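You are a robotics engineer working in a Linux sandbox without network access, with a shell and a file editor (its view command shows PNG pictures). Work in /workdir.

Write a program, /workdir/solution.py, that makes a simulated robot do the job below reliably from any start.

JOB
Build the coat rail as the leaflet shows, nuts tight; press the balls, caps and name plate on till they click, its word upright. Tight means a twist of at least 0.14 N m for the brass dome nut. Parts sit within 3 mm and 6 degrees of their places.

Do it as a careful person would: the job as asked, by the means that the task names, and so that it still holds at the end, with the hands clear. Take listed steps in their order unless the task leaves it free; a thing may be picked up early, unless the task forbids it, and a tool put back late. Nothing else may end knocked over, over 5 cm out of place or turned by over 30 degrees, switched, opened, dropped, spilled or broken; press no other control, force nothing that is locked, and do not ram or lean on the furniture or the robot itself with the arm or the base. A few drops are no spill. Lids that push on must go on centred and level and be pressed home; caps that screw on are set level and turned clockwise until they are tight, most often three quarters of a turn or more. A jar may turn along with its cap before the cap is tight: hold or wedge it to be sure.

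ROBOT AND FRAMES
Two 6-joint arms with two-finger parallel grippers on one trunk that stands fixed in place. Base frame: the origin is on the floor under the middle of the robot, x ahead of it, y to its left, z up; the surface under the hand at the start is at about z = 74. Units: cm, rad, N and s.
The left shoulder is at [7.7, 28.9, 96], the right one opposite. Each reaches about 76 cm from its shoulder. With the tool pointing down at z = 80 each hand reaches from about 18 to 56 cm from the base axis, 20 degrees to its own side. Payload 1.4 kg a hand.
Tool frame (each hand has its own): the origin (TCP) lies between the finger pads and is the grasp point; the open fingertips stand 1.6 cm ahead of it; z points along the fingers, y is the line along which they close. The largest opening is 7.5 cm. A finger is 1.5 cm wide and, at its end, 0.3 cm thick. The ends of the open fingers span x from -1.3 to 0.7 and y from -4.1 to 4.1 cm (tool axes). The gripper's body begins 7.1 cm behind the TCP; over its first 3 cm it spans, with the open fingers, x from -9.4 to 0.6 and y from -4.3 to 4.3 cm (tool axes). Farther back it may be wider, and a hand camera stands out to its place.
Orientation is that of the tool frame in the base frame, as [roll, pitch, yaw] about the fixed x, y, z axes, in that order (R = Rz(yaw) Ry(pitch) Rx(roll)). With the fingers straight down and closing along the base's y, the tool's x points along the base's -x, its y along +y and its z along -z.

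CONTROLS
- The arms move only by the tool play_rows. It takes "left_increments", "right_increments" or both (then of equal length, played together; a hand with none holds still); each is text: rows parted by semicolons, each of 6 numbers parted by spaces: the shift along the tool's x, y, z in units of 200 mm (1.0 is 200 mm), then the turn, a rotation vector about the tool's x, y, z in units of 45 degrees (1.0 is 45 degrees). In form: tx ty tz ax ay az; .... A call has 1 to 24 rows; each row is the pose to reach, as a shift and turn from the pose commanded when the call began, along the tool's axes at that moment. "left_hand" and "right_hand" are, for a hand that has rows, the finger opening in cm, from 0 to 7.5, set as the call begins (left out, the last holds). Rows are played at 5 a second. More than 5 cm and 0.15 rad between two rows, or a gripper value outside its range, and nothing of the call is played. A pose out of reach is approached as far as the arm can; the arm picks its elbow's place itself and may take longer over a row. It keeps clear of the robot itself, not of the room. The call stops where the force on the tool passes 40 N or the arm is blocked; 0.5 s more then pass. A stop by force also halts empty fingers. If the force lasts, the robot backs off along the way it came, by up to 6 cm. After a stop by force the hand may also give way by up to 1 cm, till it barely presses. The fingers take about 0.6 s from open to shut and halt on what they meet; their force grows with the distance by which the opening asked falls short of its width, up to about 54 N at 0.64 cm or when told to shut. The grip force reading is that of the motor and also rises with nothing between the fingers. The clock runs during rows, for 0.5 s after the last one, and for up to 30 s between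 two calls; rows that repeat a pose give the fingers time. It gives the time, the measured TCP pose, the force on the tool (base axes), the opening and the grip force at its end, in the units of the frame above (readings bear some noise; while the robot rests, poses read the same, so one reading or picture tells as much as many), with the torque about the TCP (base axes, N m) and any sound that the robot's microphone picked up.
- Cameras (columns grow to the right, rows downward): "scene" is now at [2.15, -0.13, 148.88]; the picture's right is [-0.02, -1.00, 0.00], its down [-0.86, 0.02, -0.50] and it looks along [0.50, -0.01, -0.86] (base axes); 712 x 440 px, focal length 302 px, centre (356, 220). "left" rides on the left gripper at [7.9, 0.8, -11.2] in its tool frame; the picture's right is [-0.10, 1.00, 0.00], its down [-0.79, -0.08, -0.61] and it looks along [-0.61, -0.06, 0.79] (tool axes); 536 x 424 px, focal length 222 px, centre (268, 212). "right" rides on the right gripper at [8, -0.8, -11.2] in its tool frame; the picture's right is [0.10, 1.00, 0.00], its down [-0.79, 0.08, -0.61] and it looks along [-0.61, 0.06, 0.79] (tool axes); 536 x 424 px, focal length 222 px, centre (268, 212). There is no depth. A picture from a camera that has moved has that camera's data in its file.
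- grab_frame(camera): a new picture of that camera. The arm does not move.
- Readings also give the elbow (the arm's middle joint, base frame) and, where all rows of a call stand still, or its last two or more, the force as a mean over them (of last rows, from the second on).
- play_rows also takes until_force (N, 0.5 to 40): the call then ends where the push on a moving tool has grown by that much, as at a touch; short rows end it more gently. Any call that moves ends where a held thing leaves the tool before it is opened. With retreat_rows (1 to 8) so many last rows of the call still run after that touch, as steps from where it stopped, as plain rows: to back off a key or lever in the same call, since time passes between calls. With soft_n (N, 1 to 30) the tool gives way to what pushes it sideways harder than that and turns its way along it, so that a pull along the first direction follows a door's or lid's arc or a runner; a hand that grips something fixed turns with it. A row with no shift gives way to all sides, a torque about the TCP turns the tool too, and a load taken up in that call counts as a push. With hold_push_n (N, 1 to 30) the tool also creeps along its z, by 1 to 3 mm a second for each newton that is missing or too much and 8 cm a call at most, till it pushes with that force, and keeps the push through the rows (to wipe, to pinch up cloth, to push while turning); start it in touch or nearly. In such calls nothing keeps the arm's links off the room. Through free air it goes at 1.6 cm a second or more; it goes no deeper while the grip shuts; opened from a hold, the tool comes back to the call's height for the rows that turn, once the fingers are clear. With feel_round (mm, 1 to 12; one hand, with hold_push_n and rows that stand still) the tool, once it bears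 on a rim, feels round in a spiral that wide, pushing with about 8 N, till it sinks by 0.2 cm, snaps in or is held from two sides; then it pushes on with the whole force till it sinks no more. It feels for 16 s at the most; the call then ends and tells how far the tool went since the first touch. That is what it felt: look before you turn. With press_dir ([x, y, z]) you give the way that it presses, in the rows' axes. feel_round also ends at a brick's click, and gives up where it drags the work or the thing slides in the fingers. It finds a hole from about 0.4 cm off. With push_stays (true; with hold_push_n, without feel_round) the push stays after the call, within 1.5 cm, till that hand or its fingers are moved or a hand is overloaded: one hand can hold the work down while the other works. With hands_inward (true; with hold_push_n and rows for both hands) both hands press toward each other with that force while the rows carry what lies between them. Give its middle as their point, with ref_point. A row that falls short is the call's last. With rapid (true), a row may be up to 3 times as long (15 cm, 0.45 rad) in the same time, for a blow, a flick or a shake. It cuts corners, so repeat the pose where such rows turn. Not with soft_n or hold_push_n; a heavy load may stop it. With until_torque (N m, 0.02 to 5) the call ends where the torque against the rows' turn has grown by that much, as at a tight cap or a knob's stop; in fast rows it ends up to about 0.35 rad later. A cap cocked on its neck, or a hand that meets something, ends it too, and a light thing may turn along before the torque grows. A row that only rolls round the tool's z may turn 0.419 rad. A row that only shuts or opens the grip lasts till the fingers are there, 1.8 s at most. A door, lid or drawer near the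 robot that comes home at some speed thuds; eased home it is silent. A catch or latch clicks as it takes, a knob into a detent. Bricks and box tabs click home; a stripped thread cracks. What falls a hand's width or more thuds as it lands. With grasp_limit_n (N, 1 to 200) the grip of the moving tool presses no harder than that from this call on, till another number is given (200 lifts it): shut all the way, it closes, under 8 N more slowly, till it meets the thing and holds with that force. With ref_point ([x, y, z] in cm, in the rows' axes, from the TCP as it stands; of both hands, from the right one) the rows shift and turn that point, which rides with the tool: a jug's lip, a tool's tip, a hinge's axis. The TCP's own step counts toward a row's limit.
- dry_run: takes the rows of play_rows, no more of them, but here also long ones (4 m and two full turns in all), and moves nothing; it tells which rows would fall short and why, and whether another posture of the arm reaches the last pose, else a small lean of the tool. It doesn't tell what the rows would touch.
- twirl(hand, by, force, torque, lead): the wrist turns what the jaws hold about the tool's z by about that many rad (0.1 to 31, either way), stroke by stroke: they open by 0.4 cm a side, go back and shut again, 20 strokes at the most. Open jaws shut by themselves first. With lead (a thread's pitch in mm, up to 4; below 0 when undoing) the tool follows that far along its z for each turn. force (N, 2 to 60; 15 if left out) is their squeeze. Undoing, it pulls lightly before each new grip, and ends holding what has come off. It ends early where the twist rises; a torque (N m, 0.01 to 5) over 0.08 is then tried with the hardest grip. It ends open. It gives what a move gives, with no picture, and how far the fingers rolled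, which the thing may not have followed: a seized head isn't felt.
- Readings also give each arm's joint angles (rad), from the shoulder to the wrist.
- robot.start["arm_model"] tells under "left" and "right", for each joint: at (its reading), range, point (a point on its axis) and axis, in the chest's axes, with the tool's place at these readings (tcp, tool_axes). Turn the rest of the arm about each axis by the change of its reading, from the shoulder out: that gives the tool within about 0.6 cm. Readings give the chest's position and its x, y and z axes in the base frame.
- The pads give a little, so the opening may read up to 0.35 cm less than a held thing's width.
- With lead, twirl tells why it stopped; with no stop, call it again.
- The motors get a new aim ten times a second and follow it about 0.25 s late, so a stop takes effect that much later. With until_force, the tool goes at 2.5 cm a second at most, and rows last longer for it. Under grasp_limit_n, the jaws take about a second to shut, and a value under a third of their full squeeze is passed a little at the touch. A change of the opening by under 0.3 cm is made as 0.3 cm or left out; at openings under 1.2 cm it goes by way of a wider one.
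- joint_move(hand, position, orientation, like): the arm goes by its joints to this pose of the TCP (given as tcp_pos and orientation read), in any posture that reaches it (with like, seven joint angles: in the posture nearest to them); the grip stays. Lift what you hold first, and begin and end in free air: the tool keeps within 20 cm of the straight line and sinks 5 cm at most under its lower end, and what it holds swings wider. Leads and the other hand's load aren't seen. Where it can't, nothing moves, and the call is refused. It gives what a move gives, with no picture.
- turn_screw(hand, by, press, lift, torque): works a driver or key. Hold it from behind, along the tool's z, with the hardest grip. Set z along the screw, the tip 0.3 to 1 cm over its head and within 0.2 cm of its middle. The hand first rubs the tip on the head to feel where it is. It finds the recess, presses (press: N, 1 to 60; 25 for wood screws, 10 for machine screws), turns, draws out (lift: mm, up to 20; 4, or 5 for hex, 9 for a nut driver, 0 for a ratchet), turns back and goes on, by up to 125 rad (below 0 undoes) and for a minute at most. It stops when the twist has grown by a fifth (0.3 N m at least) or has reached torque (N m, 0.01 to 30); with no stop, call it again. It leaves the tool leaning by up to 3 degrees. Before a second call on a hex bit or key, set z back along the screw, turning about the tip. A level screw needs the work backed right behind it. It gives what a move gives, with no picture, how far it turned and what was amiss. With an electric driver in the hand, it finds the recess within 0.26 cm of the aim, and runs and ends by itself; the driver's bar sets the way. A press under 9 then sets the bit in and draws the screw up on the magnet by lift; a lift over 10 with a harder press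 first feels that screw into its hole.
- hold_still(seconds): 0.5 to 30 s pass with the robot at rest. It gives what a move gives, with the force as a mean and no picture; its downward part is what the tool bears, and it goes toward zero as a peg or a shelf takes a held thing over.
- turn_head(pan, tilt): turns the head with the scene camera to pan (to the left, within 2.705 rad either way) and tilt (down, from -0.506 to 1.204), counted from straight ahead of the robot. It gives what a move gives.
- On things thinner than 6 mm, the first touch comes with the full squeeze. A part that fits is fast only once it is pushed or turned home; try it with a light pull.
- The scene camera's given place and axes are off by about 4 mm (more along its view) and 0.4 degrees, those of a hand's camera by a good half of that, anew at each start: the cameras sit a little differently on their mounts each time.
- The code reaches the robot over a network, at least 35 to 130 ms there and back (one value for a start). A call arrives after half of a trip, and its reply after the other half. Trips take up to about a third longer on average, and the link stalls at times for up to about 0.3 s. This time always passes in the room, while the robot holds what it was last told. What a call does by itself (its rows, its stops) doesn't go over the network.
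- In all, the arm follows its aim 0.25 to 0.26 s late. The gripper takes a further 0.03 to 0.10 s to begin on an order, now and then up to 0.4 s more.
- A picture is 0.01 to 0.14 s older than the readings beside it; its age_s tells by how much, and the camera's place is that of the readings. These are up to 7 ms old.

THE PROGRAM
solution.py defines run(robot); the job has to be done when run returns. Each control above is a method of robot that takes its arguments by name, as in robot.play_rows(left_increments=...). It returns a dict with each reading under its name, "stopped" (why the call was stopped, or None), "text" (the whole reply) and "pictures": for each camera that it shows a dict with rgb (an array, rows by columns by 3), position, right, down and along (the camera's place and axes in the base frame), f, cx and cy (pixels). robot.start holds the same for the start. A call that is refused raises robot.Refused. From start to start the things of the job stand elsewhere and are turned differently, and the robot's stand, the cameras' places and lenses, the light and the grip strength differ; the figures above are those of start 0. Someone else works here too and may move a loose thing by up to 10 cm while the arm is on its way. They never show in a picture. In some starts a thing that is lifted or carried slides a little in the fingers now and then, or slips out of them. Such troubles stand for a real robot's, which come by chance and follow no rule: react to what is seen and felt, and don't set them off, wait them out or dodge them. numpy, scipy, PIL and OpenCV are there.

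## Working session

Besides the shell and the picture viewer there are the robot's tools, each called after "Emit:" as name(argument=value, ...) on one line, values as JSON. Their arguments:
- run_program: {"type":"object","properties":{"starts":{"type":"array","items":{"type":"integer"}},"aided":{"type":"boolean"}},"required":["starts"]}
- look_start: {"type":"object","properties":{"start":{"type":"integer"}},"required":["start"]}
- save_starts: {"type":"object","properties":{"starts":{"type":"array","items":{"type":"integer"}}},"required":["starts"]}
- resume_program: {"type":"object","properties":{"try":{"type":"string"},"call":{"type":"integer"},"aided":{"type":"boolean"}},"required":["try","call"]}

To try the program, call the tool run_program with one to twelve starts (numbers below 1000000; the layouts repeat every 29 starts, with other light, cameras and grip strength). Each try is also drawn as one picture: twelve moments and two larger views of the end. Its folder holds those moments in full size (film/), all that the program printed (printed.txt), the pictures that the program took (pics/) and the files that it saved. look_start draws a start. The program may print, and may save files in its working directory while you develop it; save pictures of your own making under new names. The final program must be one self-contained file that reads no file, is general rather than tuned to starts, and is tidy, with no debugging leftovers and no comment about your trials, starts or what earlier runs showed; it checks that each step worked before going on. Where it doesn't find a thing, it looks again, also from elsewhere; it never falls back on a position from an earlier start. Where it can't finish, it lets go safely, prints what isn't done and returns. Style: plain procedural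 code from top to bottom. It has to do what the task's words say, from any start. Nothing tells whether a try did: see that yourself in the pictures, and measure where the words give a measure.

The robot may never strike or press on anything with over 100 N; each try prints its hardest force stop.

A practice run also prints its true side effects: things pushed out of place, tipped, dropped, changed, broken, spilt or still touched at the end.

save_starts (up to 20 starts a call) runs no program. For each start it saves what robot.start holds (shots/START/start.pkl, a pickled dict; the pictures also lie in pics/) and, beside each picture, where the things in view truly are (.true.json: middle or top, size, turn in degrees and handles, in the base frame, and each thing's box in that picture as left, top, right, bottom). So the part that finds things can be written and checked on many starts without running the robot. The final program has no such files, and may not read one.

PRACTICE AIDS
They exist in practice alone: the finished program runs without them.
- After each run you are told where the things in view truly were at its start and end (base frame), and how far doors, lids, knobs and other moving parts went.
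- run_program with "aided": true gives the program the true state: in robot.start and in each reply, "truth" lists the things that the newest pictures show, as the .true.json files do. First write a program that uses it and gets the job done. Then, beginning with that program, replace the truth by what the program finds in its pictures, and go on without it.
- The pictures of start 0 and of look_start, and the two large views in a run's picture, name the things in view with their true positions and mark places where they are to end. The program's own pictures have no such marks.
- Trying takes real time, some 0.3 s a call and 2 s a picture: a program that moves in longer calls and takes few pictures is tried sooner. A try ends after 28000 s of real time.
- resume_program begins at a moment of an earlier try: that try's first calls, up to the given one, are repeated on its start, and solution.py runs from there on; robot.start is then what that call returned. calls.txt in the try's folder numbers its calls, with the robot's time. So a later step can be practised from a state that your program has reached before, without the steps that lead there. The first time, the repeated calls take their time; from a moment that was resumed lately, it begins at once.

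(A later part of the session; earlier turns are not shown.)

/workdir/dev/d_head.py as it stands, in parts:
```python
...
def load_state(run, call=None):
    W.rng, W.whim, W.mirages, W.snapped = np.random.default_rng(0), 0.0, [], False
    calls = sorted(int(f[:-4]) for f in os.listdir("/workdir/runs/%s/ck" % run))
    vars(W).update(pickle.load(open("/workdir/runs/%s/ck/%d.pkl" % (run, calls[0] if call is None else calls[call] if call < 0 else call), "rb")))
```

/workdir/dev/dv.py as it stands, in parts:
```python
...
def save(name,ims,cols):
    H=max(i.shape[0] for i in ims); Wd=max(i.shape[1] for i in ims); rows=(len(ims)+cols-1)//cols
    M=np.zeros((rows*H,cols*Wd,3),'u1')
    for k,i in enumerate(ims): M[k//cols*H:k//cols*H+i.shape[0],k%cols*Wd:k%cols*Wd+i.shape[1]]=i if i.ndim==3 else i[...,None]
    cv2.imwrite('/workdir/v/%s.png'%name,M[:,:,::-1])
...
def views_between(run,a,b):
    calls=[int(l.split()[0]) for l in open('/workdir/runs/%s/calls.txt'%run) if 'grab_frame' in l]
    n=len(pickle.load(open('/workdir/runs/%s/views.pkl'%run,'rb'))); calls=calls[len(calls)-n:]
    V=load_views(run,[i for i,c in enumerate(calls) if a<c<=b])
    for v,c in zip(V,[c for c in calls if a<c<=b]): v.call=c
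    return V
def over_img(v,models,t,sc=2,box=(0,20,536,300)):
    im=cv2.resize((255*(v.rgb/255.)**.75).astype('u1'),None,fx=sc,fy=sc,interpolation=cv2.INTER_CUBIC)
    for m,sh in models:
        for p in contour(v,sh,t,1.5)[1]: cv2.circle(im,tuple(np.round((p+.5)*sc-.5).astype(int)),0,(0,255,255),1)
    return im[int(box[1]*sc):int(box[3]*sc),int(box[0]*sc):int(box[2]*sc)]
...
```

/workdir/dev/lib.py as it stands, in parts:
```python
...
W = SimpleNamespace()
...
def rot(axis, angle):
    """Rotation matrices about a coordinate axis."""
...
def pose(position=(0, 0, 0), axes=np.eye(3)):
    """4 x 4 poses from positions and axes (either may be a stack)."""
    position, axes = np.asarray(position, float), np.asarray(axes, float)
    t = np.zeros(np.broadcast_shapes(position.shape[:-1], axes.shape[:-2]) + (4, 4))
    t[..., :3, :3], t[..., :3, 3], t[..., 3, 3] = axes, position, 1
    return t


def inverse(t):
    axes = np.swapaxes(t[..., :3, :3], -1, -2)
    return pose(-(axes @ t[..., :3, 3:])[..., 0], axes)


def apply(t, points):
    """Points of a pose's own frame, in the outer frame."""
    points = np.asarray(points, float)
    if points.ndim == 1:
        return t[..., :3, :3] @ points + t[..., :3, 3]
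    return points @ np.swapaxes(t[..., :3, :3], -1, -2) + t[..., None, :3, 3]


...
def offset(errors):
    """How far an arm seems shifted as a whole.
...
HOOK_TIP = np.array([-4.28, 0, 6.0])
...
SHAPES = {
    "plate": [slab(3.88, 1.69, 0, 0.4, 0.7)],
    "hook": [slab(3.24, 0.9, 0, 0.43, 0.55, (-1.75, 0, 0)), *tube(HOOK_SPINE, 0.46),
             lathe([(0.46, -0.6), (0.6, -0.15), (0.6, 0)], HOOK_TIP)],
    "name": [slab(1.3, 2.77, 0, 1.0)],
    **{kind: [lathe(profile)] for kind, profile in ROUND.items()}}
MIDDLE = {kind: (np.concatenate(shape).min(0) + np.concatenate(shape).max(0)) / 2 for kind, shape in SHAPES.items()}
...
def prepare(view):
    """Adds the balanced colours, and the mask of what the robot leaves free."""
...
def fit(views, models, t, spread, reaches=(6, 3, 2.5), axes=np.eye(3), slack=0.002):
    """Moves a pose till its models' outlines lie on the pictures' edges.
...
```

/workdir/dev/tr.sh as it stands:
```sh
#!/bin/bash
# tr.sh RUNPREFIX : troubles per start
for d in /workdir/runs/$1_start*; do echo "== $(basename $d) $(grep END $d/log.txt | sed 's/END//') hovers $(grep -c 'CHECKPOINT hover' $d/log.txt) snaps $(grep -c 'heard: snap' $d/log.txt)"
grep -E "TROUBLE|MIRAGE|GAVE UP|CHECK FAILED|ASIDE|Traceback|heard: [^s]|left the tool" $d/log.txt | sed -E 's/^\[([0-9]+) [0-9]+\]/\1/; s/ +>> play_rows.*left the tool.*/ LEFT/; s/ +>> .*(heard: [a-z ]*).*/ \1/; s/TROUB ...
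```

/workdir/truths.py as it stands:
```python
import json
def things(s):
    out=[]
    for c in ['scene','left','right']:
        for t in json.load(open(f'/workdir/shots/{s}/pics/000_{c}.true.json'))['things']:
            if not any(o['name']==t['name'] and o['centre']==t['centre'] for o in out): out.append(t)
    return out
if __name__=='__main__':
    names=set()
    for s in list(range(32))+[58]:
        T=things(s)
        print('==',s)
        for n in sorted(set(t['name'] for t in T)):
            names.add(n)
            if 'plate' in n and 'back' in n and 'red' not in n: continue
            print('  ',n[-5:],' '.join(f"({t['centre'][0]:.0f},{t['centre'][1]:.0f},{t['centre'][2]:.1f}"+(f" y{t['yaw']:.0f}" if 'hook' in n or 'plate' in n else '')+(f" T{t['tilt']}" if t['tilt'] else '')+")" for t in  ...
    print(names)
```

```bash
cd /workdir/dev; sed -n 363,400p ../runs/049_start299/log.txt | cut -c1-260; echo; sed -n 347,385p ../runs/049_start328/log.txt | cut -c1-260
```

```text
[656 1050] CHECKPOINT done hook 2 call 656 cpu 181 real 1775
[667 1075] examine left hook [84.922 45.341 74.835] -> [84.944 45.43  74.586] tilt 95 yaw 74 [0.385 0.356 0.477]
[667 1075]  hook [84.944 45.43  74.586]
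[667 1075] TROUBLE a hook cannot be gripped 
[675 1122]    rail [-0.014 -0.045 -0.146] 0.003 [0.587 0.423 0.564] [-0.092  2.232 -3.088]
[675 1122] check hook 3 [0.07  0.469 0.17 ] [-0.026 -0.013  0.101] [0.032 0.046 0.028]
[684 1143] examine left hook [84.925 45.341 74.835] -> [84.867 45.335 74.72 ] tilt 95 yaw 74 [0.339 0.415 0.406]
[684 1143]  hook [84.867 45.335 74.72 ]
[684 1143] TROUBLE a hook cannot be gripped 
[692 1193]    rail [ 0.056 -0.14  -0.115] 0.003 [0.449 0.663 0.5  ] [-2.597  1.649  0.354]
[692 1193] check hook 3 [0.146 0.257 0.13 ] [ 0.043 -0.006  0.013] [0.056 0.019 0.051]
[700 1213] examine left hook [84.925 45.341 74.835] -> [84.807 45.292 74.726] tilt 95 yaw 73 [0.489 0.563 0.573]
[700 1213]  hook [84.807 45.292 74.726]
[700 1213] TROUBLE a hook cannot be gripped 
[708 1262]    rail [-0.01  -0.162 -0.076] 0.004 [0.374 0.719 0.53 ] [-2.076  0.782  0.26 ]
[708 1262] check hook 3 [ 0.208 -0.201  0.405] [ 0.015 -0.054 -0.055] [0.059 0.023 0.032]
[716 1281] examine left hook [84.925 45.341 74.835] -> [84.979 45.292 74.548] tilt 95 yaw 74 [0.493 0.485 0.491]
[716 1281]  hook [84.979 45.292 74.548]
[716 1281] TROUBLE a hook cannot be gripped 
[725 1331]    rail [-0.023 -0.016 -0.104] 0.001 [0.441 0.622 0.649] [ 0.005  1.463 -1.79 ]
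[725 1331] check hook 3 [ 0.207 -0.223  0.434] [-0.057 -0.072  0.041] [0.04  0.039 0.048]
[735 1354] examine left hook [84.925 45.341 74.835] -> [84.975 45.216 74.59 ] tilt 95 yaw 74 [0.45  0.218 0.186]
[735 1354]  hook [84.975 45.216 74.59 ]
[735 1354] TROUBLE a hook cannot be gripped 
[743 1404]    rail [ 0.02  -0.021 -0.127] 0.000 [0.581 0.435 0.625] [-0.647 -2.875  3.479]
[743 1404] check hook 3 [-0.067 -0.247  0.445] [-0.084 -0.009  0.001] [0.028 0.051 0.048]
[752 1426] examine left hook [84.925 45.341 74.835] -> [84.751 45.499 74.718] tilt 95 yaw 74 [0.475 0.457 0.51 ]
[752 1426]  hook [84.751 45.499 74.718]
[752 1426] TROUBLE a hook cannot be gripped 
[760 1474]    rail [ 0.025 -0.188 -0.072] 0.004 [0.284 0.499 0.665] [-1.105  0.117  0.232]
[760 1474] check hook 3 [ 0.143 -0.254  0.566] [-0.059 -0.015  0.002] [0.05  0.019 0.051]
[770 1496] examine left hook [84.925 45.341 74.835] -> [84.698 45.362 74.832] tilt 95 yaw 74 [0.477 0.432 0.419]
[770 1496]  hook [84.698 45.362 74.832]
[770 1496] TROUBLE a hook cannot be gripped 
[778 1545]    rail [-0.052  0.061 -0.048] 0.001 [0.655 0.397 0.487] [ 1.857 -1.094 -1.558]
[778 1545] check hook 3 [ 0.02  -0.041  0.391] [-0.049 -0.015 -0.005] [0.025 0.07  0.068]
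[787 1566] examine left hook [84.925 45.341 74.835] -> [84.776 45.381 74.718] tilt 95 yaw 73 [0.496 0.541 0.34 ]
[787 1566]  hook [84.776 45.381 74.718]

[679 1101] CHECKPOINT done hook 2 call 679 cpu 156 real 1811
[689 1125] examine left hook [82.142 41.677 77.   ] -> [84.239 42.2   74.661] tilt 93 yaw 92 [0.528 0.565 0.541]
[689 1125]  hook [84.239 42.2   74.661]
[689 1125] TROUBLE a hook cannot be gripped 
[698 1175]    rail [-0.072  0.092 -0.17 ] 0.005 [0.405 0.351 0.328] [ 0.609 -1.31  -1.799]
[698 1175] check hook 3 [-0.058  0.073  0.336] [-0.003  0.003  0.032] [0.027 0.052 0.057]
[708 1198] examine left hook [82.144 41.676 77.   ] -> [84.04  42.173 74.85 ] tilt 95 yaw 93 [0.602 0.507 0.546]
[708 1198]  hook [84.04  42.173 74.85 ]
[708 1198] TROUBLE a hook cannot be gripped 
[716 1246]    rail [-0.287 -0.138 -0.04 ] 0.024 [0.562 0.345 0.443] [-1.554 -3.176 -5.518]
[716 1246] check hook 3 [ 0.017 -0.092  0.423] [ 0.024 -0.048 -0.028] [0.014 0.049 0.039]
[726 1269] examine left hook [82.142 41.677 77.   ] -> [84.14  42.092 74.766] tilt 95 yaw 93 [0.553 0.529 0.57 ]
[726 1269]  hook [84.14  42.092 74.766]
[726 1269] TROUBLE a hook cannot be gripped 
[734 1316]    rail [-0.313 -0.198 -0.133] 0.029 [0.651 0.617 0.338] [-1.503 -5.553 -5.106]
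[734 1316] check hook 3 [-0.289  0.324 -0.036] [0.005 0.038 0.067] [0.018 0.035 0.06 ]
[743 1337] examine left hook [82.144 41.676 77.   ] -> [84.06  42.087 74.763] tilt 95 yaw 93 [0.459 0.362 0.558]
[743 1337]  hook [84.06  42.087 74.763]
[743 1337] TROUBLE a hook cannot be gripped 
[751 1385]    rail [-0.183  0.03  -0.182] 0.013 [0.515 0.3   0.381] [-0.509 -2.686 -3.007]
[751 1385] check hook 3 [0.128 0.04  0.295] [-0.051  0.02   0.04 ] [0.026 0.027 0.065]
[760 1406] examine left hook [82.144 41.676 77.   ] -> [84.141 42.105 74.703] tilt 95 yaw 93 [0.558 0.529 0.464]
[760 1406]  hook [84.141 42.105 74.703]
[760 1406] TROUBLE a hook cannot be gripped 
[769 1455]    rail [-0.22  -0.242 -0.037] 0.022 [0.245 0.565 0.34 ] [-5.911 -1.945 -0.899]
[769 1455] check hook 3 [-0.258  0.592 -0.196] [0.017 0.064 0.1  ] [0.051 0.025 0.043]
[779 1477] examine left hook [82.142 41.677 77.   ] -> [84.021 42.066 74.801] tilt 95 yaw 94 [0.476 0.548 0.169]
[779 1477]  hook [84.021 42.066 74.801]
[779 1477] TROUBLE a hook cannot be gripped 
[787 1526]    rail [-0.128 -0.09  -0.067] 0.010 [0.52  0.356 0.517] [-1.749 -4.578  2.013]
[787 1526] check hook 3 [-0.06   0.031  0.703] [-0.001 -0.01   0.028] [0.048 0.054 0.021]
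[796 1548] examine left hook [83.953 42.127 74.835] -> [84.099 42.001 74.737] tilt 95 yaw 93 [0.581 0.566 0.527]
[796 1548]  hook [84.099 42.001 74.737]
[796 1548] TROUBLE a hook cannot be gripped 
[804 1596]    rail [-0.111 -0.18  -0.103] 0.013 [0.346 0.531 0.484] [-1.867 -1.242 -2.085]
[804 1596] check hook 3 [-0.082  0.037  0.348] [ 0.01  -0.027 -0.006] [0.057 0.035 0.059]
[813 1618] examine left hook [82.144 41.676 77.   ] -> [84.009 42.054 74.86 ] tilt 95 yaw 93 [0.553 0.588 0.485]
[813 1618]  hook [84.009 42.054 74.86 ]
[813 1618] TROUBLE a hook cannot be gripped 
```

```bash
cd /workdir/dev; ./tr.sh 049 | cut -c1-900
```

```text
== 049_start291 [1618 2561]  cpu 136 real 4663 hovers 20 snaps 7

== 049_start298 [1578 2471]  cpu 149 real 4010 hovers 19 snaps 7
541 MIRAGE a nut is not where it was seen;769 MIRAGE a nut is not where it was seen;880 MIRAGE a nut is not where it was seen;887 MIRAGE a nut is not where it was seen;894 MIRAGE a nut is not where it was seen;900 MIRAGE a nut is not where it was seen;910 MIRAGE a nut is not where it was seen;918 MIRAGE a nut is not where it was seen;985 LEFT;986 the nut has slipped ;1431 MIRAGE a name is not where it was seen;1437 MIRAGE a name is not where it was seen;1444 MIRAGE a name is not where it was seen;1452 MIRAGE a name is not where it was seen;1468 MIRAGE a name is not where it was seen;1474 MIRAGE a name is not where it was seen;
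== 049_start299 [2354 4265]  cpu 1204 real 7535 hovers 16 snaps 6
400 LEFT;401 the hook has slipped ;500 LEFT;500 the arm was stopped on its way ;518 a hook cannot be gripped ;667 a hook cannot be gripped ;684 a hook cannot be gripped ;700 a hook cannot be gripped ;716 a hook cannot be gripped ;735 a hook cannot be gripped ;752 a hook cannot be gripped ;770 a hook cannot be gripped ;787 a hook cannot be gripped ;806 a hook cannot be gripped ;824 a hook cannot be gripped ;842 a hook cannot be gripped ;860 a hook cannot be gripped ;877 a hook cannot be gripped ;896 a hook cannot be gripped ;
== 049_start300 [2331 3629]  cpu 350 real 6095 hovers 20 snaps 7
185 ASIDE ball [44.894 8.753 77.055];279 the plate is not held fit for its seat ;389 LEFT;390 the hook has slipped ;479 a hook cannot be gripped ;1288 MIRAGE a nut is not where it was seen;
== 049_start305 [1583 2527]  cpu 163 real 4237 hovers 20 snaps 7
129 ASIDE nut [25.288 22.639 76.801];
== 049_start306 [1531 2399]  cpu 143 real 4033 hovers 19 snaps 7
203 ASIDE nut [30.659 15.348 76.759];216 a nut is not where it was seen ;233 ASIDE nut [30.616 15.363 76.847];246 a nut is not where it was seen ;262 ASIDE nut [30.59 15.327 76.82 ];
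== 049_start307 [1430 2195]  cpu 137 real 3900 hovers 20 snaps 7
1015 a ball has moved ;
== 049_start310 [2496 3883]  cpu 371 real 7265 hovers 21 snaps 7
2052 a ball is not where it was seen ;2415 heard: pop;
== 049_start313 [1469 2284]  cpu 154 real 3893 hovers 19 snaps 7

== 049_start314 [1560 2357]  cpu 173 real 3942 hovers 19 snaps 7
87 in gather the hook has slipped ;106 ASIDE nut [24.838 23.159 76.689];132 ASIDE ball [30.561 23.141 77.058];345 LEFT;345 the arm was stopped on its way ;942 the nut has slipped ;943 LEFT;1485 LEFT;1488 the name has slipped ;
== 049_start328 [2485 4347]  cpu 1184 real 7590 hovers 17 snaps 6
242 a plate cannot be gripped ;393 the fingers missed a hook ;415 the fingers missed a hook ;592 the fingers missed a hook ;689 a hook cannot be gripped ;708 a hook cannot be gripped ;726 a hook cannot be gripped ;743 a hook cannot be gripped ;760 a hook cannot be gripped ;779 a hook cannot be gripped ;796 a hook cannot be gripped ;813 a hook cannot be gripped ;832 a hook cannot be gripped ;850 a hook cannot be gripped ;866 a hook cannot be gripped ;882 a hook cannot be gripped ;899 a hook cannot be gripped ;918 a hook cannot be gripped ;2112 a ball does not snap in ;2149 a ball does not snap in ;
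== 049_start339 [2793 4923]  cpu 633 real 8215 hovers 22 snaps 7
1130 a nut does not go on ;2065 MIRAGE a ball is not where it was seen;2148 a ball cannot be gripped ;2167 a ball cannot be gripped ;2185 a ball cannot be gripped ;2261 a ball cannot be gripped ;2279 a ball cannot be gripped ;2297 a ball cannot be gripped ;2398 a ball cannot be gripped ;2538 LEFT;2545 the cap has slipped ;2599 LEFT;2599 the arm was stopped on its way ;
```

```bash
cd /workdir/dev; sed -n 221,250p ../runs/049_start299/log.txt | cut -c1-300; echo ...;  sed -n 275,335p ../runs/049_start299/log.txt | cut -c1-300 | grep -v "^\[[0-9 ]*\]    *\(hover\|tap\)"
```

```text
[385 540] CHECKPOINT done hook 0 call 385 cpu 73 real 986
[393 565] examine left hook [73.476 42.314 77.   ] -> [73.472 42.386 77.048] tilt 0 yaw 106 [0.13  0.521 0.574]
[393 565]  hook [73.472 42.386 77.048]
[393 565] plan left staged 4.263 2.700 yaw 16 pitch 60 [1.2]
[395 569]    over [-0.084 -0.016 -0.1  ] 0.523
[398 572]    down [ 0.044 -0.044 -0.056] [ 0.3 -1.4  0.1]
[399 574]    shut 1.110 1.200
[400 574]    >> play_rows {} ['stopped in row 3 (left hand): the held thing left the tool; the commanded pose is now the measured one']
[401 574]    held [-0.628  0.275  0.136] [ 0.016  0.154 -0.05 ] [0.184] 0.000
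[401 574] TROUBLE the hook has slipped 
[408 587]    rail [0.098 0.102 0.013] 0.001 [0.561 0.413 0.65 ] [ 0.643 -0.116 -1.413]
[408 587] check hook 1 [ 0.055 -0.103  0.622] [-0.014  0.003 -0.011] [0.039 0.068 0.046]
[417 616] examine left hook [62.051 49.511 77.   ] -> [62.276 49.365 76.887] tilt 0 yaw 161 [0.467 0.388 0.416]
[417 616]  hook [62.276 49.365 76.887]
[417 616] plan left staged 4.170 2.700 yaw 26 pitch 40 [1.2]
[419 620]    over [-0.141 -0.014  0.043] 0.577
[421 622]    down [-0.012 -0.005  0.092] [1.1 0.7 0.9]
[422 623]    shut 1.120 1.200
[424 625]    held [ 0.038 -0.021  0.051] [-0.009  0.008 -0.004] [0.679] 1.120
[424 625]    put [49.  53.6 74. ] tilt 0 0 2.839 2.839 0.000
[427 630]    lower 0.200 [-0.157  0.123  0.137] [ 0.7  0.1 -1. ]
[428 631]    lower 0.400 [-0.137  0.103 -0.018] [-0.1  0.1  1.2]
[429 632]    lower 0.600 [-0.045 -0.069 -0.08 ] [-1.1  0.9  4.2]
[429 632]    landed [-0.042 -0.063 -0.076] [-1.   0.8  5. ]
[438 644] examine left hook [49. 51. 77.] -> [48.978 50.91  76.902] tilt 0 yaw 90 [0.584 0.554 0.467]
[438 644]  hook [48.978 50.91  76.902]
[438 644] plan left direct 0.302 3.300 yaw 90 pitch 40 [1.8]
[444 655]    rail [-0.004  0.053  0.007] 0.001 [0.471 0.577 0.719] [ 0.901 -2.981  1.305]
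[447 661]    over [0.07  0.011 0.002] 0.512
[450 664]    down [0.065 0.056 0.065] [ 2.9 -1.2  1.7]
...
[482 698] CHECKPOINT done hook 1 call 482 cpu 93 real 1245
[492 725] examine left hook [81.775 42.669 74.835] -> [79.848 41.721 76.978] tilt 0 yaw 103 [0.265 0.424 0.561]
[492 725]  hook [79.848 41.721 76.978]
[492 725] plan left staged 5.914 2.700 yaw 13 pitch 70 [1.2]
[494 731]    over [ 0.059 -0.255 -0.089] 0.378
[496 733]    down [-0.046  0.016 -0.117] [ 1.1  1.5 -0.3]
[497 734]    shut 1.110 1.200
[499 736]    held [ 0.314 -0.452  0.411] [-0.055 -0.111  0.012] [0.4] 1.110
[499 736]    put [48.  67.6 74. ] tilt 0 1 6.072 2.926 0.000
[500 736]    >> play_rows {} ['stopped in row 5 (left hand): the held thing left the tool; the commanded pose is now the measured one']
[500 738] TROUBLE the arm was stopped on its way 
[507 753]    rail [ 0.082 -0.1   -0.09 ] 0.004 [0.612 0.652 0.316] [-1.149  1.015 -1.597]
[507 753] check hook 2 [-0.108  0.014  0.401] [0.001 0.01  0.005] [0.029 0.054 0.048]
[518 781] examine left hook [84.836 45.125 74.835] -> [84.95  45.532 74.65 ] tilt 95 yaw 74 [0.349 0.431 0.492]
[518 781]  hook [84.95  45.532 74.65 ]
[518 781] TROUBLE a hook cannot be gripped 
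[525 822]    rail [-0.003 -0.06   0.065] 0.006 [0.488 0.69  0.643] [-1.192 -1.43   0.185]
[525 822] check hook 2 [-0.111 -0.026  0.159] [-0.004  0.015 -0.021] [0.032 0.063 0.025]
[535 849] examine left hook [78.42  43.084 74.835] -> [78.555 43.154 74.612] tilt 94 yaw 84 [0.259 0.413 0.575]
[535 849] SWEEP left hook [78.555 43.154 74.612] [-8.  0.  0.] 0 yaw -38 pitch 36 [0.39  0.502 0.772] 75.451
[538 855]    at [-0.035  0.023  0.063] [-2.7 -0.9  1.1]
[539 860]    to [-8.49  -0.083 -0.186] [ 1.5  0.6 -1.4]
[548 885] examine left hook [73.383 43.157 74.835] -> [73.479 43.138 74.573] tilt 95 yaw 91 [0.302 0.377 0.418]
[548 885] SWEEP left hook [73.479 43.138 74.573] [-6.  0.  0.] 0 yaw 83 pitch 23 [-0.817  0.099 -0.568] 75.419
[551 895]    at [ 0.071 -0.083  0.071] [3.2 0.  0.4]
[552 899]    to [-6.029  0.     0.254] [2.8 0.2 0.3]
[561 923] examine left hook [68.294 43.037 74.835] -> [68.429 43.096 74.49 ] tilt 95 yaw 85 [0.209 0.22  0.373]
[561 923]  hook [68.429 43.096 74.49 ]
[561 923] plan left staged 9.313 2.700 yaw -5 pitch 45 [1.2]
[563 929]    over [-0.171 -0.237  0.197] 0.394
[565 931]    down [0.038 0.058 0.056] [ 6.5  1.6 -1.5]
[566 932]    shut 1.110 1.200
[568 934]    held [-0.421 -0.542  0.205] [-0.044  0.025 -0.094] [0.479] 1.110
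[568 934]    put [48.756 45.89  75.073] tilt 95 0 7.334 7.215 0.040
[571 939]    lower 0.200 [0.09  0.218 0.12 ] [ 1.1  0.7 -1.8]
[572 940]    lower 0.400 [ 0.     0.177 -0.05 ] [-0.5 -0.4  0.3]
[573 941]    lower 0.600 [ 0.038  0.086 -0.14 ] [-1.8 -0.3  3.3]
[573 941]    landed [ 0.017  0.09  -0.131] [-2.8 -0.7  3.5]
[582 953] examine left hook [48.    42.    74.835] -> [48.048 42.043 74.786] tilt 95 yaw 29 [0.465 0.378 0.332]
[582 953]  hook [48.048 42.043 74.786]
[582 953] plan left staged 5.404 2.700 yaw -61 pitch -25 [1.2]
[584 958]    over [ 0.023 -0.102  0.009] 0.420
[586 960]    down [-0.055  0.012  0.007] [ 1.  -0.4 -1.3]
[587 962]    shut 1.110 1.200
[589 963]    held [-0.494 -0.594 -0.163] [-0.001  0.063 -0.111] [0.573] 1.110
[589 963]    put [48.  61.6 74. ] tilt 0 0 2.926 2.926 0.000
[592 971]    lower 0.200 [-0.146  0.02  -0.069] [-1.2  0.2  1.1]
[593 972]    lower 0.400 [-0.039  0.08  -0.057] [-1.2  0.4  0.7]
[593 972]    landed [-0.048  0.051 -0.078] [-0.5  1.   1.1]
[603 987] examine left hook [48. 59. 77.] -> [47.777 59.187 76.958] tilt 0 yaw 90 [0.511 0.482 0.493]
[603 987]  hook [47.777 59.187 76.958]
[603 987] plan left direct 0.747 3.300 yaw 90 pitch 50 [1.8]
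[609 999]    rail [ 0.069 -0.189 -0.086] 0.007 [0.461 0.671 0.635] [-2.89  -0.457  0.846]
[612 1006]    over [ 0.097 -0.033  0.011] 0.605
[614 1008]    down [-0.026 -0.03   0.039] [-1.1 -0.1 -0.5]
[615 1010]    shut 1.690 1.800
[617 1011]    held [0.037 0.002 0.1  ] [-0.004  0.015  0.012] [0.703] 1.690
[622 1021]    held [ 0.039 -0.014  0.104] [-0.004  0.018  0.014] [0.69] 1.690
[624 1022]    held [ 0.029 -0.006  0.111] [-0.004  0.019  0.012] [0.7] 1.690
```

```bash
cd /workdir/dev; sed -n 190,265p ../runs/049_start328/log.txt | cut -c1-300; echo ...;  sed -n 291,322p ../runs/049_start328/log.txt | cut -c1-300
```

```text
[378 560] CHECKPOINT done hook 0 call 378 cpu 71 real 1007
[387 585] examine left hook [73.37  42.176 77.   ] -> [73.302 42.373 77.101] tilt 0 yaw 106 [0.587 0.524 0.489]
[387 585]  hook [73.302 42.373 77.101]
[387 585] plan left staged 4.263 2.700 yaw 16 pitch 60 [1.2]
[389 590]    over [ 0.031 -0.233 -0.096] 0.518
[391 592]    down [-0.022  0.003  0.008] [ 0.   0.6 -0.7]
[392 594]    shut 0.000 1.200
[393 595] TROUBLE the fingers missed a hook 
[400 605]    rail [-0.053  0.165  0.054] -0.006 [0.561 0.465 0.619] [ 1.286 -1.321  1.891]
[400 605] check hook 1 [0.196 0.371 0.44 ] [ 0.038 -0.053  0.058] [0.025 0.05  0.02 ]
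[409 630] examine left hook [73.37  42.426 77.   ] -> [73.411 42.315 76.978] tilt 0 yaw 105 [0.508 0.544 0.39 ]
[409 630]  hook [73.411 42.315 76.978]
[409 630] plan left staged 4.363 2.700 yaw 15 pitch 60 [1.2]
[411 634]    over [-0.081  0.166 -0.022] 0.525
[413 636]    down [-0.037 -0.032  0.015] [-0.5  0.2 -0.6]
[414 638]    shut 0.000 1.200
[415 639] TROUBLE the fingers missed a hook 
[422 651]    rail [-0.114  0.04   0.08 ] -0.007 [0.572 0.619 0.522] [ 0.473 -0.904  3.637]
[422 651] check hook 1 [ 0.021 -0.158  0.489] [-0.012  0.002 -0.009] [0.015 0.048 0.059]
[433 679] examine left hook [77.44  43.534 74.835] -> [77.28  43.558 75.09 ] tilt 90 yaw 105 [0.416 0.439 0.322]
[433 679] SWEEP left hook [77.28  43.558 75.09 ] [-3.    -5.196  0.   ] 0 yaw 101 pitch 13 [-0.569 -0.106 -0.816] 75.487
[436 692]    at [0.027 0.063 0.01 ] [-0.7  0.  -0.1]
[437 696]    to [-3.229 -5.694 -0.386] [ 1.2 -0.4 -1.7]
[447 722] examine left hook [76.446 42.113 74.835] -> [76.556 41.962 75.023] tilt 89 yaw 104 [0.461 0.516 0.503]
[447 722] SWEEP left hook [76.556 41.962 75.023] [-6.928 -4.     0.   ] 0 yaw -15 pitch 50 [0.202 0.762 0.615] 75.284
[450 739]    at [-0.007  0.017  0.103] [-1.7 -0.5  0.7]
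[451 744]    to [-7.052 -4.234  0.242] [2.5 0.1 0.6]
[461 774] examine left hook [69.114 38.001 77.   ] -> [70.995 38.715 74.638] tilt 95 yaw 107 [0.401 0.19  0.329]
[461 774] SWEEP left hook [70.995 38.715 74.638] [-7.727  2.071  0.   ] 0 yaw -88 pitch 4 [0.686 0.02  0.727] 74.467
[465 786]    at [ 0.076 -0.03  -0.121] [-3.4 -0.2  2.2]
[466 791]    to [-7.676  2.253  0.433] [ 2.2 -0.1  1.2]
[476 817] examine left hook [64.576 40.587 74.835] -> [64.565 40.562 74.799] tilt 95 yaw 110 [0.474 0.331 0.326]
[476 817]  hook [64.565 40.562 74.799]
[476 817] plan left staged 8.789 2.700 yaw 20 pitch 45 [1.2]
[478 822]    over [ 0.001 -0.226 -0.035] 0.366
[480 824]    down [-0.057  0.015  0.08 ] [ 2.4 -0.6  0.2]
[481 825]    shut 1.090 1.200
[483 826]    held [-0.459 -0.54  -0.023] [-0.006  0.028 -0.094] [0.496] 1.090
[483 826]    put [48.756 53.89  75.073] tilt 95 0 6.922 6.922 0.000
[486 832]    lower 0.200 [-0.126  0.044  0.219] [-0.2 -0.7 -0.4]
[487 833]    lower 0.400 [-0.033  0.003  0.114] [0.  1.9 2.2]
[488 834]    lower 0.600 [-0.017  0.001 -0.   ] [-1.3  0.1  3.6]
[489 835]    lower 0.800 [ 0.062 -0.134 -0.103] [-3.2  0.   8.1]
[489 835]    landed [ 0.048 -0.124 -0.022] [-3.5 -0.6  8.2]
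[498 848] examine left hook [48.    50.    74.835] -> [48.06  49.824 74.812] tilt 95 yaw 30 [0.37  0.316 0.165]
[498 848]  hook [48.06  49.824 74.812]
[498 848] plan left staged 4.579 2.700 yaw -60 pitch -25 [1.2]
[500 854]    over [ 0.079 -0.116  0.039] 0.426
[502 856]    down [0.067 0.042 0.004] [ 3.1  0.5 -0.2]
[503 858]    shut 1.090 1.200
[505 859]    held [-0.181 -0.243 -1.208] [-0.001  0.125 -0.032] [0.307] 1.090
[505 859]    put [50.  60.6 74. ] tilt 0 0 2.839 2.839 0.000
[508 866]    lower 0.200 [-0.009 -0.029  0.13 ] [0.  0.5 1.1]
[509 867]    lower 0.400 [0.186 0.026 0.118] [-1.  -0.1  2.8]
[510 868]    lower 0.600 [ 0.35  -0.02   0.142] [-0.2  0.1  1.9]
[510 868]    landed [ 0.249 -0.062  0.086] [0.  0.4 1.9]
[520 884] examine left hook [50. 58. 77.] -> [50.409 58.036 77.025] tilt 0 yaw 89 [0.472 0.412 0.634]
[520 884]  hook [50.409 58.036 77.025]
[520 884] plan left direct 0.381 3.300 yaw 89 pitch 40 [1.8]
[526 897]    rail [-0.102  0.13   0.012] -0.008 [0.553 0.475 0.514] [-1.904  1.131  3.913]
[528 901]    over [ 0.074  0.019 -0.001] 0.505
[530 903]    down [-0.042  0.012 -0.081] [-3.1  0.1 -0.5]
[531 904]    shut 1.680 1.800
[533 905]    held [-0.164  0.04   0.314] [ 0.005  0.057 -0.009] [0.705] 1.680
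[537 913]    held [-0.182  0.035  0.283] [ 0.006  0.053 -0.007] [0.72] 1.680
[537 913]    hover [-0.028  0.146  2.432 -0.028  0.151  2.415] [ 0.02  -0.01   0.002] 0.477 yaw 0 pitch 37
[539 914]    held [-0.16   0.029  0.246] [ 0.005  0.045 -0.007] [0.703] 1.680
[539 914]    hover [-0.025  0.234  1.965 -0.025  0.248  1.945] [-0.04  -0.166  0.043] 0.443 yaw 0 pitch 37
[541 915]    held [-0.167  0.03   0.279] [ 0.005  0.052 -0.006] [0.705] 1.680
[541 915]    hover [-0.061  0.2    1.574 -0.061  0.201  1.588] [-0.054 -0.236  0.07 ] 0.406 yaw -0 pitch 38
[543 916]    held [-0.172  0.031  0.276] [ 0.005  0.052 -0.006] [0.713] 1.680
[543 916]    hover [ 0.123 -0.004  1.681  0.123 -0.01   1.682] [-0.08  -0.253 -0.032] 0.401 yaw -0 pitch 37
[545 916]    held [-0.179  0.027  0.298] [ 0.005  0.057 -0.006] [0.721] 1.680
[545 916]    hover [-0.038  0.031  1.85  -0.038  0.022  1.849] [-0.006 -0.205  0.14 ] 0.422 yaw -0 pitch 37
[547 917]    held [-0.164  0.031  0.251] [ 0.005  0.046 -0.006] [0.711] 1.680
[547 917]    hover [-0.04   0.025  1.836 -0.041  0.015  1.808] [-0.019 -0.201  0.123] 0.426 yaw -0 pitch 37
...
[577 942] CHECKPOINT done hook 1 call 577 cpu 143 real 1592
[586 965] examine left hook [79.632 41.612 77.   ] -> [79.564 41.398 77.013] tilt 0 yaw 103 [0.218 0.542 0.601]
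[586 965]  hook [79.564 41.398 77.013]
[586 965] plan left staged 5.368 2.700 yaw 13 pitch 70 [1.2]
[588 970]    over [-0.046  0.23  -0.068] 0.520
[590 972]    down [ 0.019 -0.007 -0.114] [ 2.4 -0.8 -0.3]
[591 973]    shut 0.000 1.200
[592 974] TROUBLE the fingers missed a hook 
[599 989]    rail [ 0.041  0.023 -0.126] 0.000 [0.593 0.362 0.613] [ 1.082 -3.799  2.333]
[599 989] check hook 2 [-0.091 -0.03   0.54 ] [-0.008 -0.003  0.006] [0.047 0.045 0.047]
[608 1013] examine left hook [61.563 49.618 77.   ] -> [62.061 49.41  77.027] tilt 0 yaw 161 [0.628 0.52  0.577]
[608 1013]  hook [62.061 49.41  77.027]
[608 1013] plan left staged 4.332 2.700 yaw 48 pitch 50 [1.2]
[610 1016]    over [-0.049 -0.042  0.035] 0.569
[612 1019]    down [-0.068  0.065  0.047] [-3.   0.1 -0.8]
[613 1020]    shut 1.130 1.200
[615 1021]    held [-0.028 -0.08  -0.057] [-0.013  0.036 -0.013] [0.715] 1.130
[615 1021]    put [48.  62.6 74. ] tilt 0 0 2.926 2.926 0.000
[618 1027]    lower 0.200 [-0.064  0.109  0.263] [-0.7  0.  -0.5]
[619 1028]    lower 0.400 [0.082 0.072 0.174] [0.5 1.8 1.5]
[620 1028]    lower 0.600 [0.102 0.031 0.117] [-1.7  0.5  2.3]
[621 1029]    lower 0.800 [0.329 0.059 0.078] [-2.1  0.2  3.8]
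[621 1029]    landed [0.265 0.008 0.044] [-2.1  1.5  5. ]
[630 1040] examine left hook [48. 60. 77.] -> [48.364 59.917 77.208] tilt 0 yaw 90 [0.639 0.59  0.55 ]
[630 1040]  hook [48.364 59.917 77.208]
[630 1040] plan left direct 0.687 3.300 yaw 90 pitch 50 [1.8]
[637 1053]    rail [-0.027 -0.053 -0.133] 0.004 [0.617 0.717 0.536] [-2.323 -1.433  2.148]
[639 1058]    over [ 0.148 -0.124 -0.089] 0.601
[643 1062]    down [ 0.024 -0.025 -0.036] [-0.1 -0.3 -0.3]
[644 1063]    shut 1.680 1.800
[646 1065]    held [ 0.008 -0.    -0.171] [-0.    -0.036 -0.002] [0.708] 1.680
[651 1074]    held [-0.041 -0.008 -0.105] [ 0.    -0.021 -0.   ] [0.734] 1.680
```

```bash
cd /workdir/dev; export OMP_NUM_THREADS=1 OPENBLAS_NUM_THREADS=1; sed -n 90,140p d_head.py; cat > t100.py <<'E'
from dv import *
ims=[]
for run,calls,mid,yaw in (('049_start328',(389,),[73.302,42.373,77.101],106),('049_start328',(411,),[73.411,42.315,76.978],105),('049_start328',(588,),[79.564,41.398,77.013],103),
                          ('049_start299',(395,401),[73.472,42.386,77.048],106),('049_start299',(494,499),[79.848,41.721,76.978],103)):
    load_state(run,400); print(run,offset(W.errors['left']),W.errors['left'][:6])
    for c in calls:
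        v=prepare(views_between(run,c-1,c)[0])
        R=rot(2,np.radians(yaw)); t=pose(np.array(mid)-R@MIDDLE['hook'],R)
        t2,q=fit([v],[('hook',SHAPES['hook'])],t,[1,.3,.5,1e-4,1e-4,.003],(10,8,5,3,2.5),rot(2,v.q[0]),0)
        print(c,v.q,'free fit',(t2-t)[:3,3],q,'tip in tool',apply(inverse(v.tool)@t2,HOOK_TIP))
        im=over_img(v,[('hook',SHAPES['hook'])],t,2,(150,60,400,400)); ims.append(im)
save('a',ims,4)
E
python t100.py
```

```text
        pickle.dump(D.views, open("views.pkl", "wb"))
        pickle.dump(D.rows, open("rows.pkl", "wb"))
        note("END cpu %.0f real %.0f" % (time.process_time(), time.time() - D.t0))


def load_views(run, which=None):
    import glob
    meta = pickle.load(open("/workdir/runs/%s/views.pkl" % run, "rb"))
    files = [f for f in sorted(glob.glob("/workdir/runs/%s/pics/*.png" % run), key=lambda f: int(os.path.basename(f).split("_")[0])) if not os.path.basename(f).startswith("000")]
    files = files[len(files) - len(meta):]
    out = []
    for i, (m, f) in enumerate(zip(meta, files)):
        if which is None or i in which:
            v = SimpleNamespace(**m)
            v.rgb, v.file = cv2.imread(f)[:, :, ::-1].copy(), f
            out.append(v)
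    return out


def load_state(run, call=None):
    W.rng, W.whim, W.mirages, W.snapped = np.random.default_rng(0), 0.0, [], False
    calls = sorted(int(f[:-4]) for f in os.listdir("/workdir/runs/%s/ck" % run))
    vars(W).update(pickle.load(open("/workdir/runs/%s/ck/%d.pkl" % (run, calls[0] if call is None else calls[call] if call < 0 else call), "rb")))Traceback (most recent call last):
  File "/workdir/dev/t100.py", line 5, in <module>
    load_state(run,400); print(run,offset(W.errors['left']),W.errors['left'][:6])
    ~~~~~~~~~~^^^^^^^^^
  File "/workdir/dev/lib.py", line 2586, in load_state
    vars(W).update(pickle.load(open("/workdir/runs/%s/ck/%d.pkl" % (run, calls[0] if call is None else calls[call] if call < 0 else call), "rb")))
                               ~~~~^^^^^^^^^^^^^^^^^^^^^^^^^^^^^^^^^^^^^^^^^^^^^^^^^^^^^^^^^^^^^^^^^^^^^^^^^^^^^^^^^^^^^^^^^^^^^^^^^^^^^^^^^^^^^
FileNotFoundError: [Errno 2] No such file or directory: '/workdir/runs/049_start328/ck/400.pkl'
```

View /workdir/v/a.png

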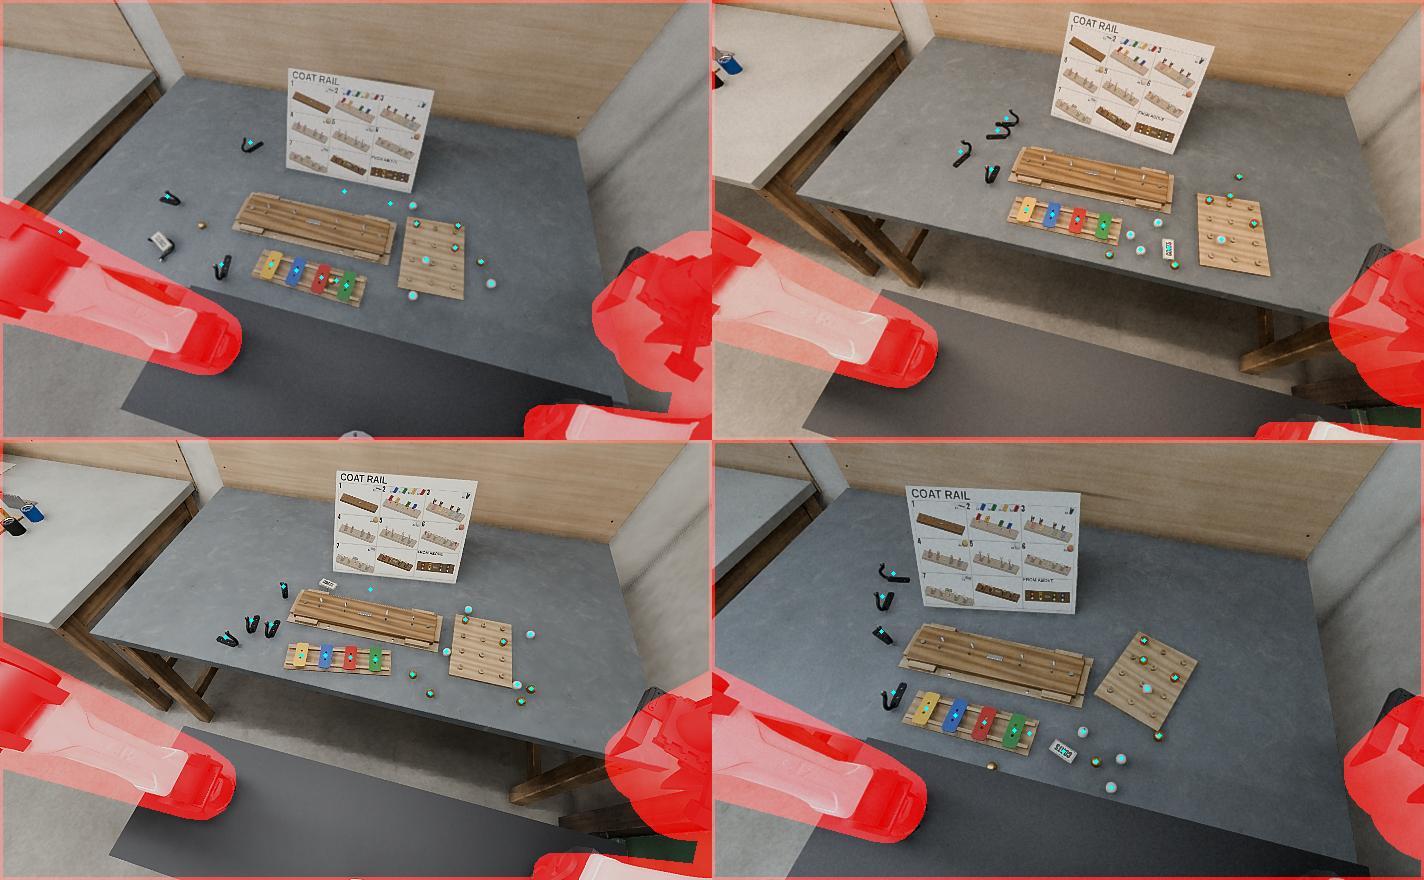

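```bash
cd /workdir/dev; export OMP_NUM_THREADS=1 OPENBLAS_NUM_THREADS=1; sed -i 's/load_state(run,400)/load_state(run)/' t100.py; python t100.py
```

```text
049_start328 [ 0.185 -0.213 -0.114] [ 0.001 -0.001  0.003  0.001 -0.003  0.029]
389 [ 0.133  1.083  1.105 -0.11  -0.113 -0.102] free fit [ 0.069 -0.23  -0.111] [0.517] tip in tool [ 2.154 -0.08   2.63 ]
049_start328 [ 0.185 -0.213 -0.114] [ 0.001 -0.001  0.003  0.001 -0.003  0.029]
411 [ 0.134  1.087  1.104 -0.11  -0.116 -0.087] free fit [-0.114  0.163 -0.007] [0.532] tip in tool [1.946 0.031 2.548]
049_start328 [ 0.185 -0.213 -0.114] [ 0.001 -0.001  0.003  0.001 -0.003  0.029]
588 [ 0.111  1.359  0.704 -0.154 -0.103 -0.06 ] free fit [-0.032  0.229 -0.071] [0.516] tip in tool [2.097 0.168 2.157]
049_start299 [ 0.165 -0.254 -0.129] [ 0.002 -0.001  0.002  0.    -0.005  0.028]
395 [ 0.135  1.089  1.099 -0.101 -0.113 -0.096] free fit [-0.092 -0.017 -0.094] [0.522] tip in tool [ 1.905 -0.102  2.616]
401 [ 0.13   1.103  1.121 -0.145 -0.126 -0.097] free fit [1.207 0.039 0.308] [0.057] tip in tool [-0.006 -0.328  3.083]
049_start299 [ 0.165 -0.254 -0.129] [ 0.002 -0.001  0.002  0.    -0.005  0.028]
494 [ 0.114  1.369  0.676 -0.144 -0.096 -0.066] free fit [ 0.102 -0.257 -0.101] [0.378] tip in tool [ 2.471 -0.19   2.356]
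499 [ 0.11   1.376  0.667 -0.111 -0.093 -0.058] free fit [ 0.194 -0.018 -0.241] [0.031] tip in tool [1.629 0.291 2.693]
```

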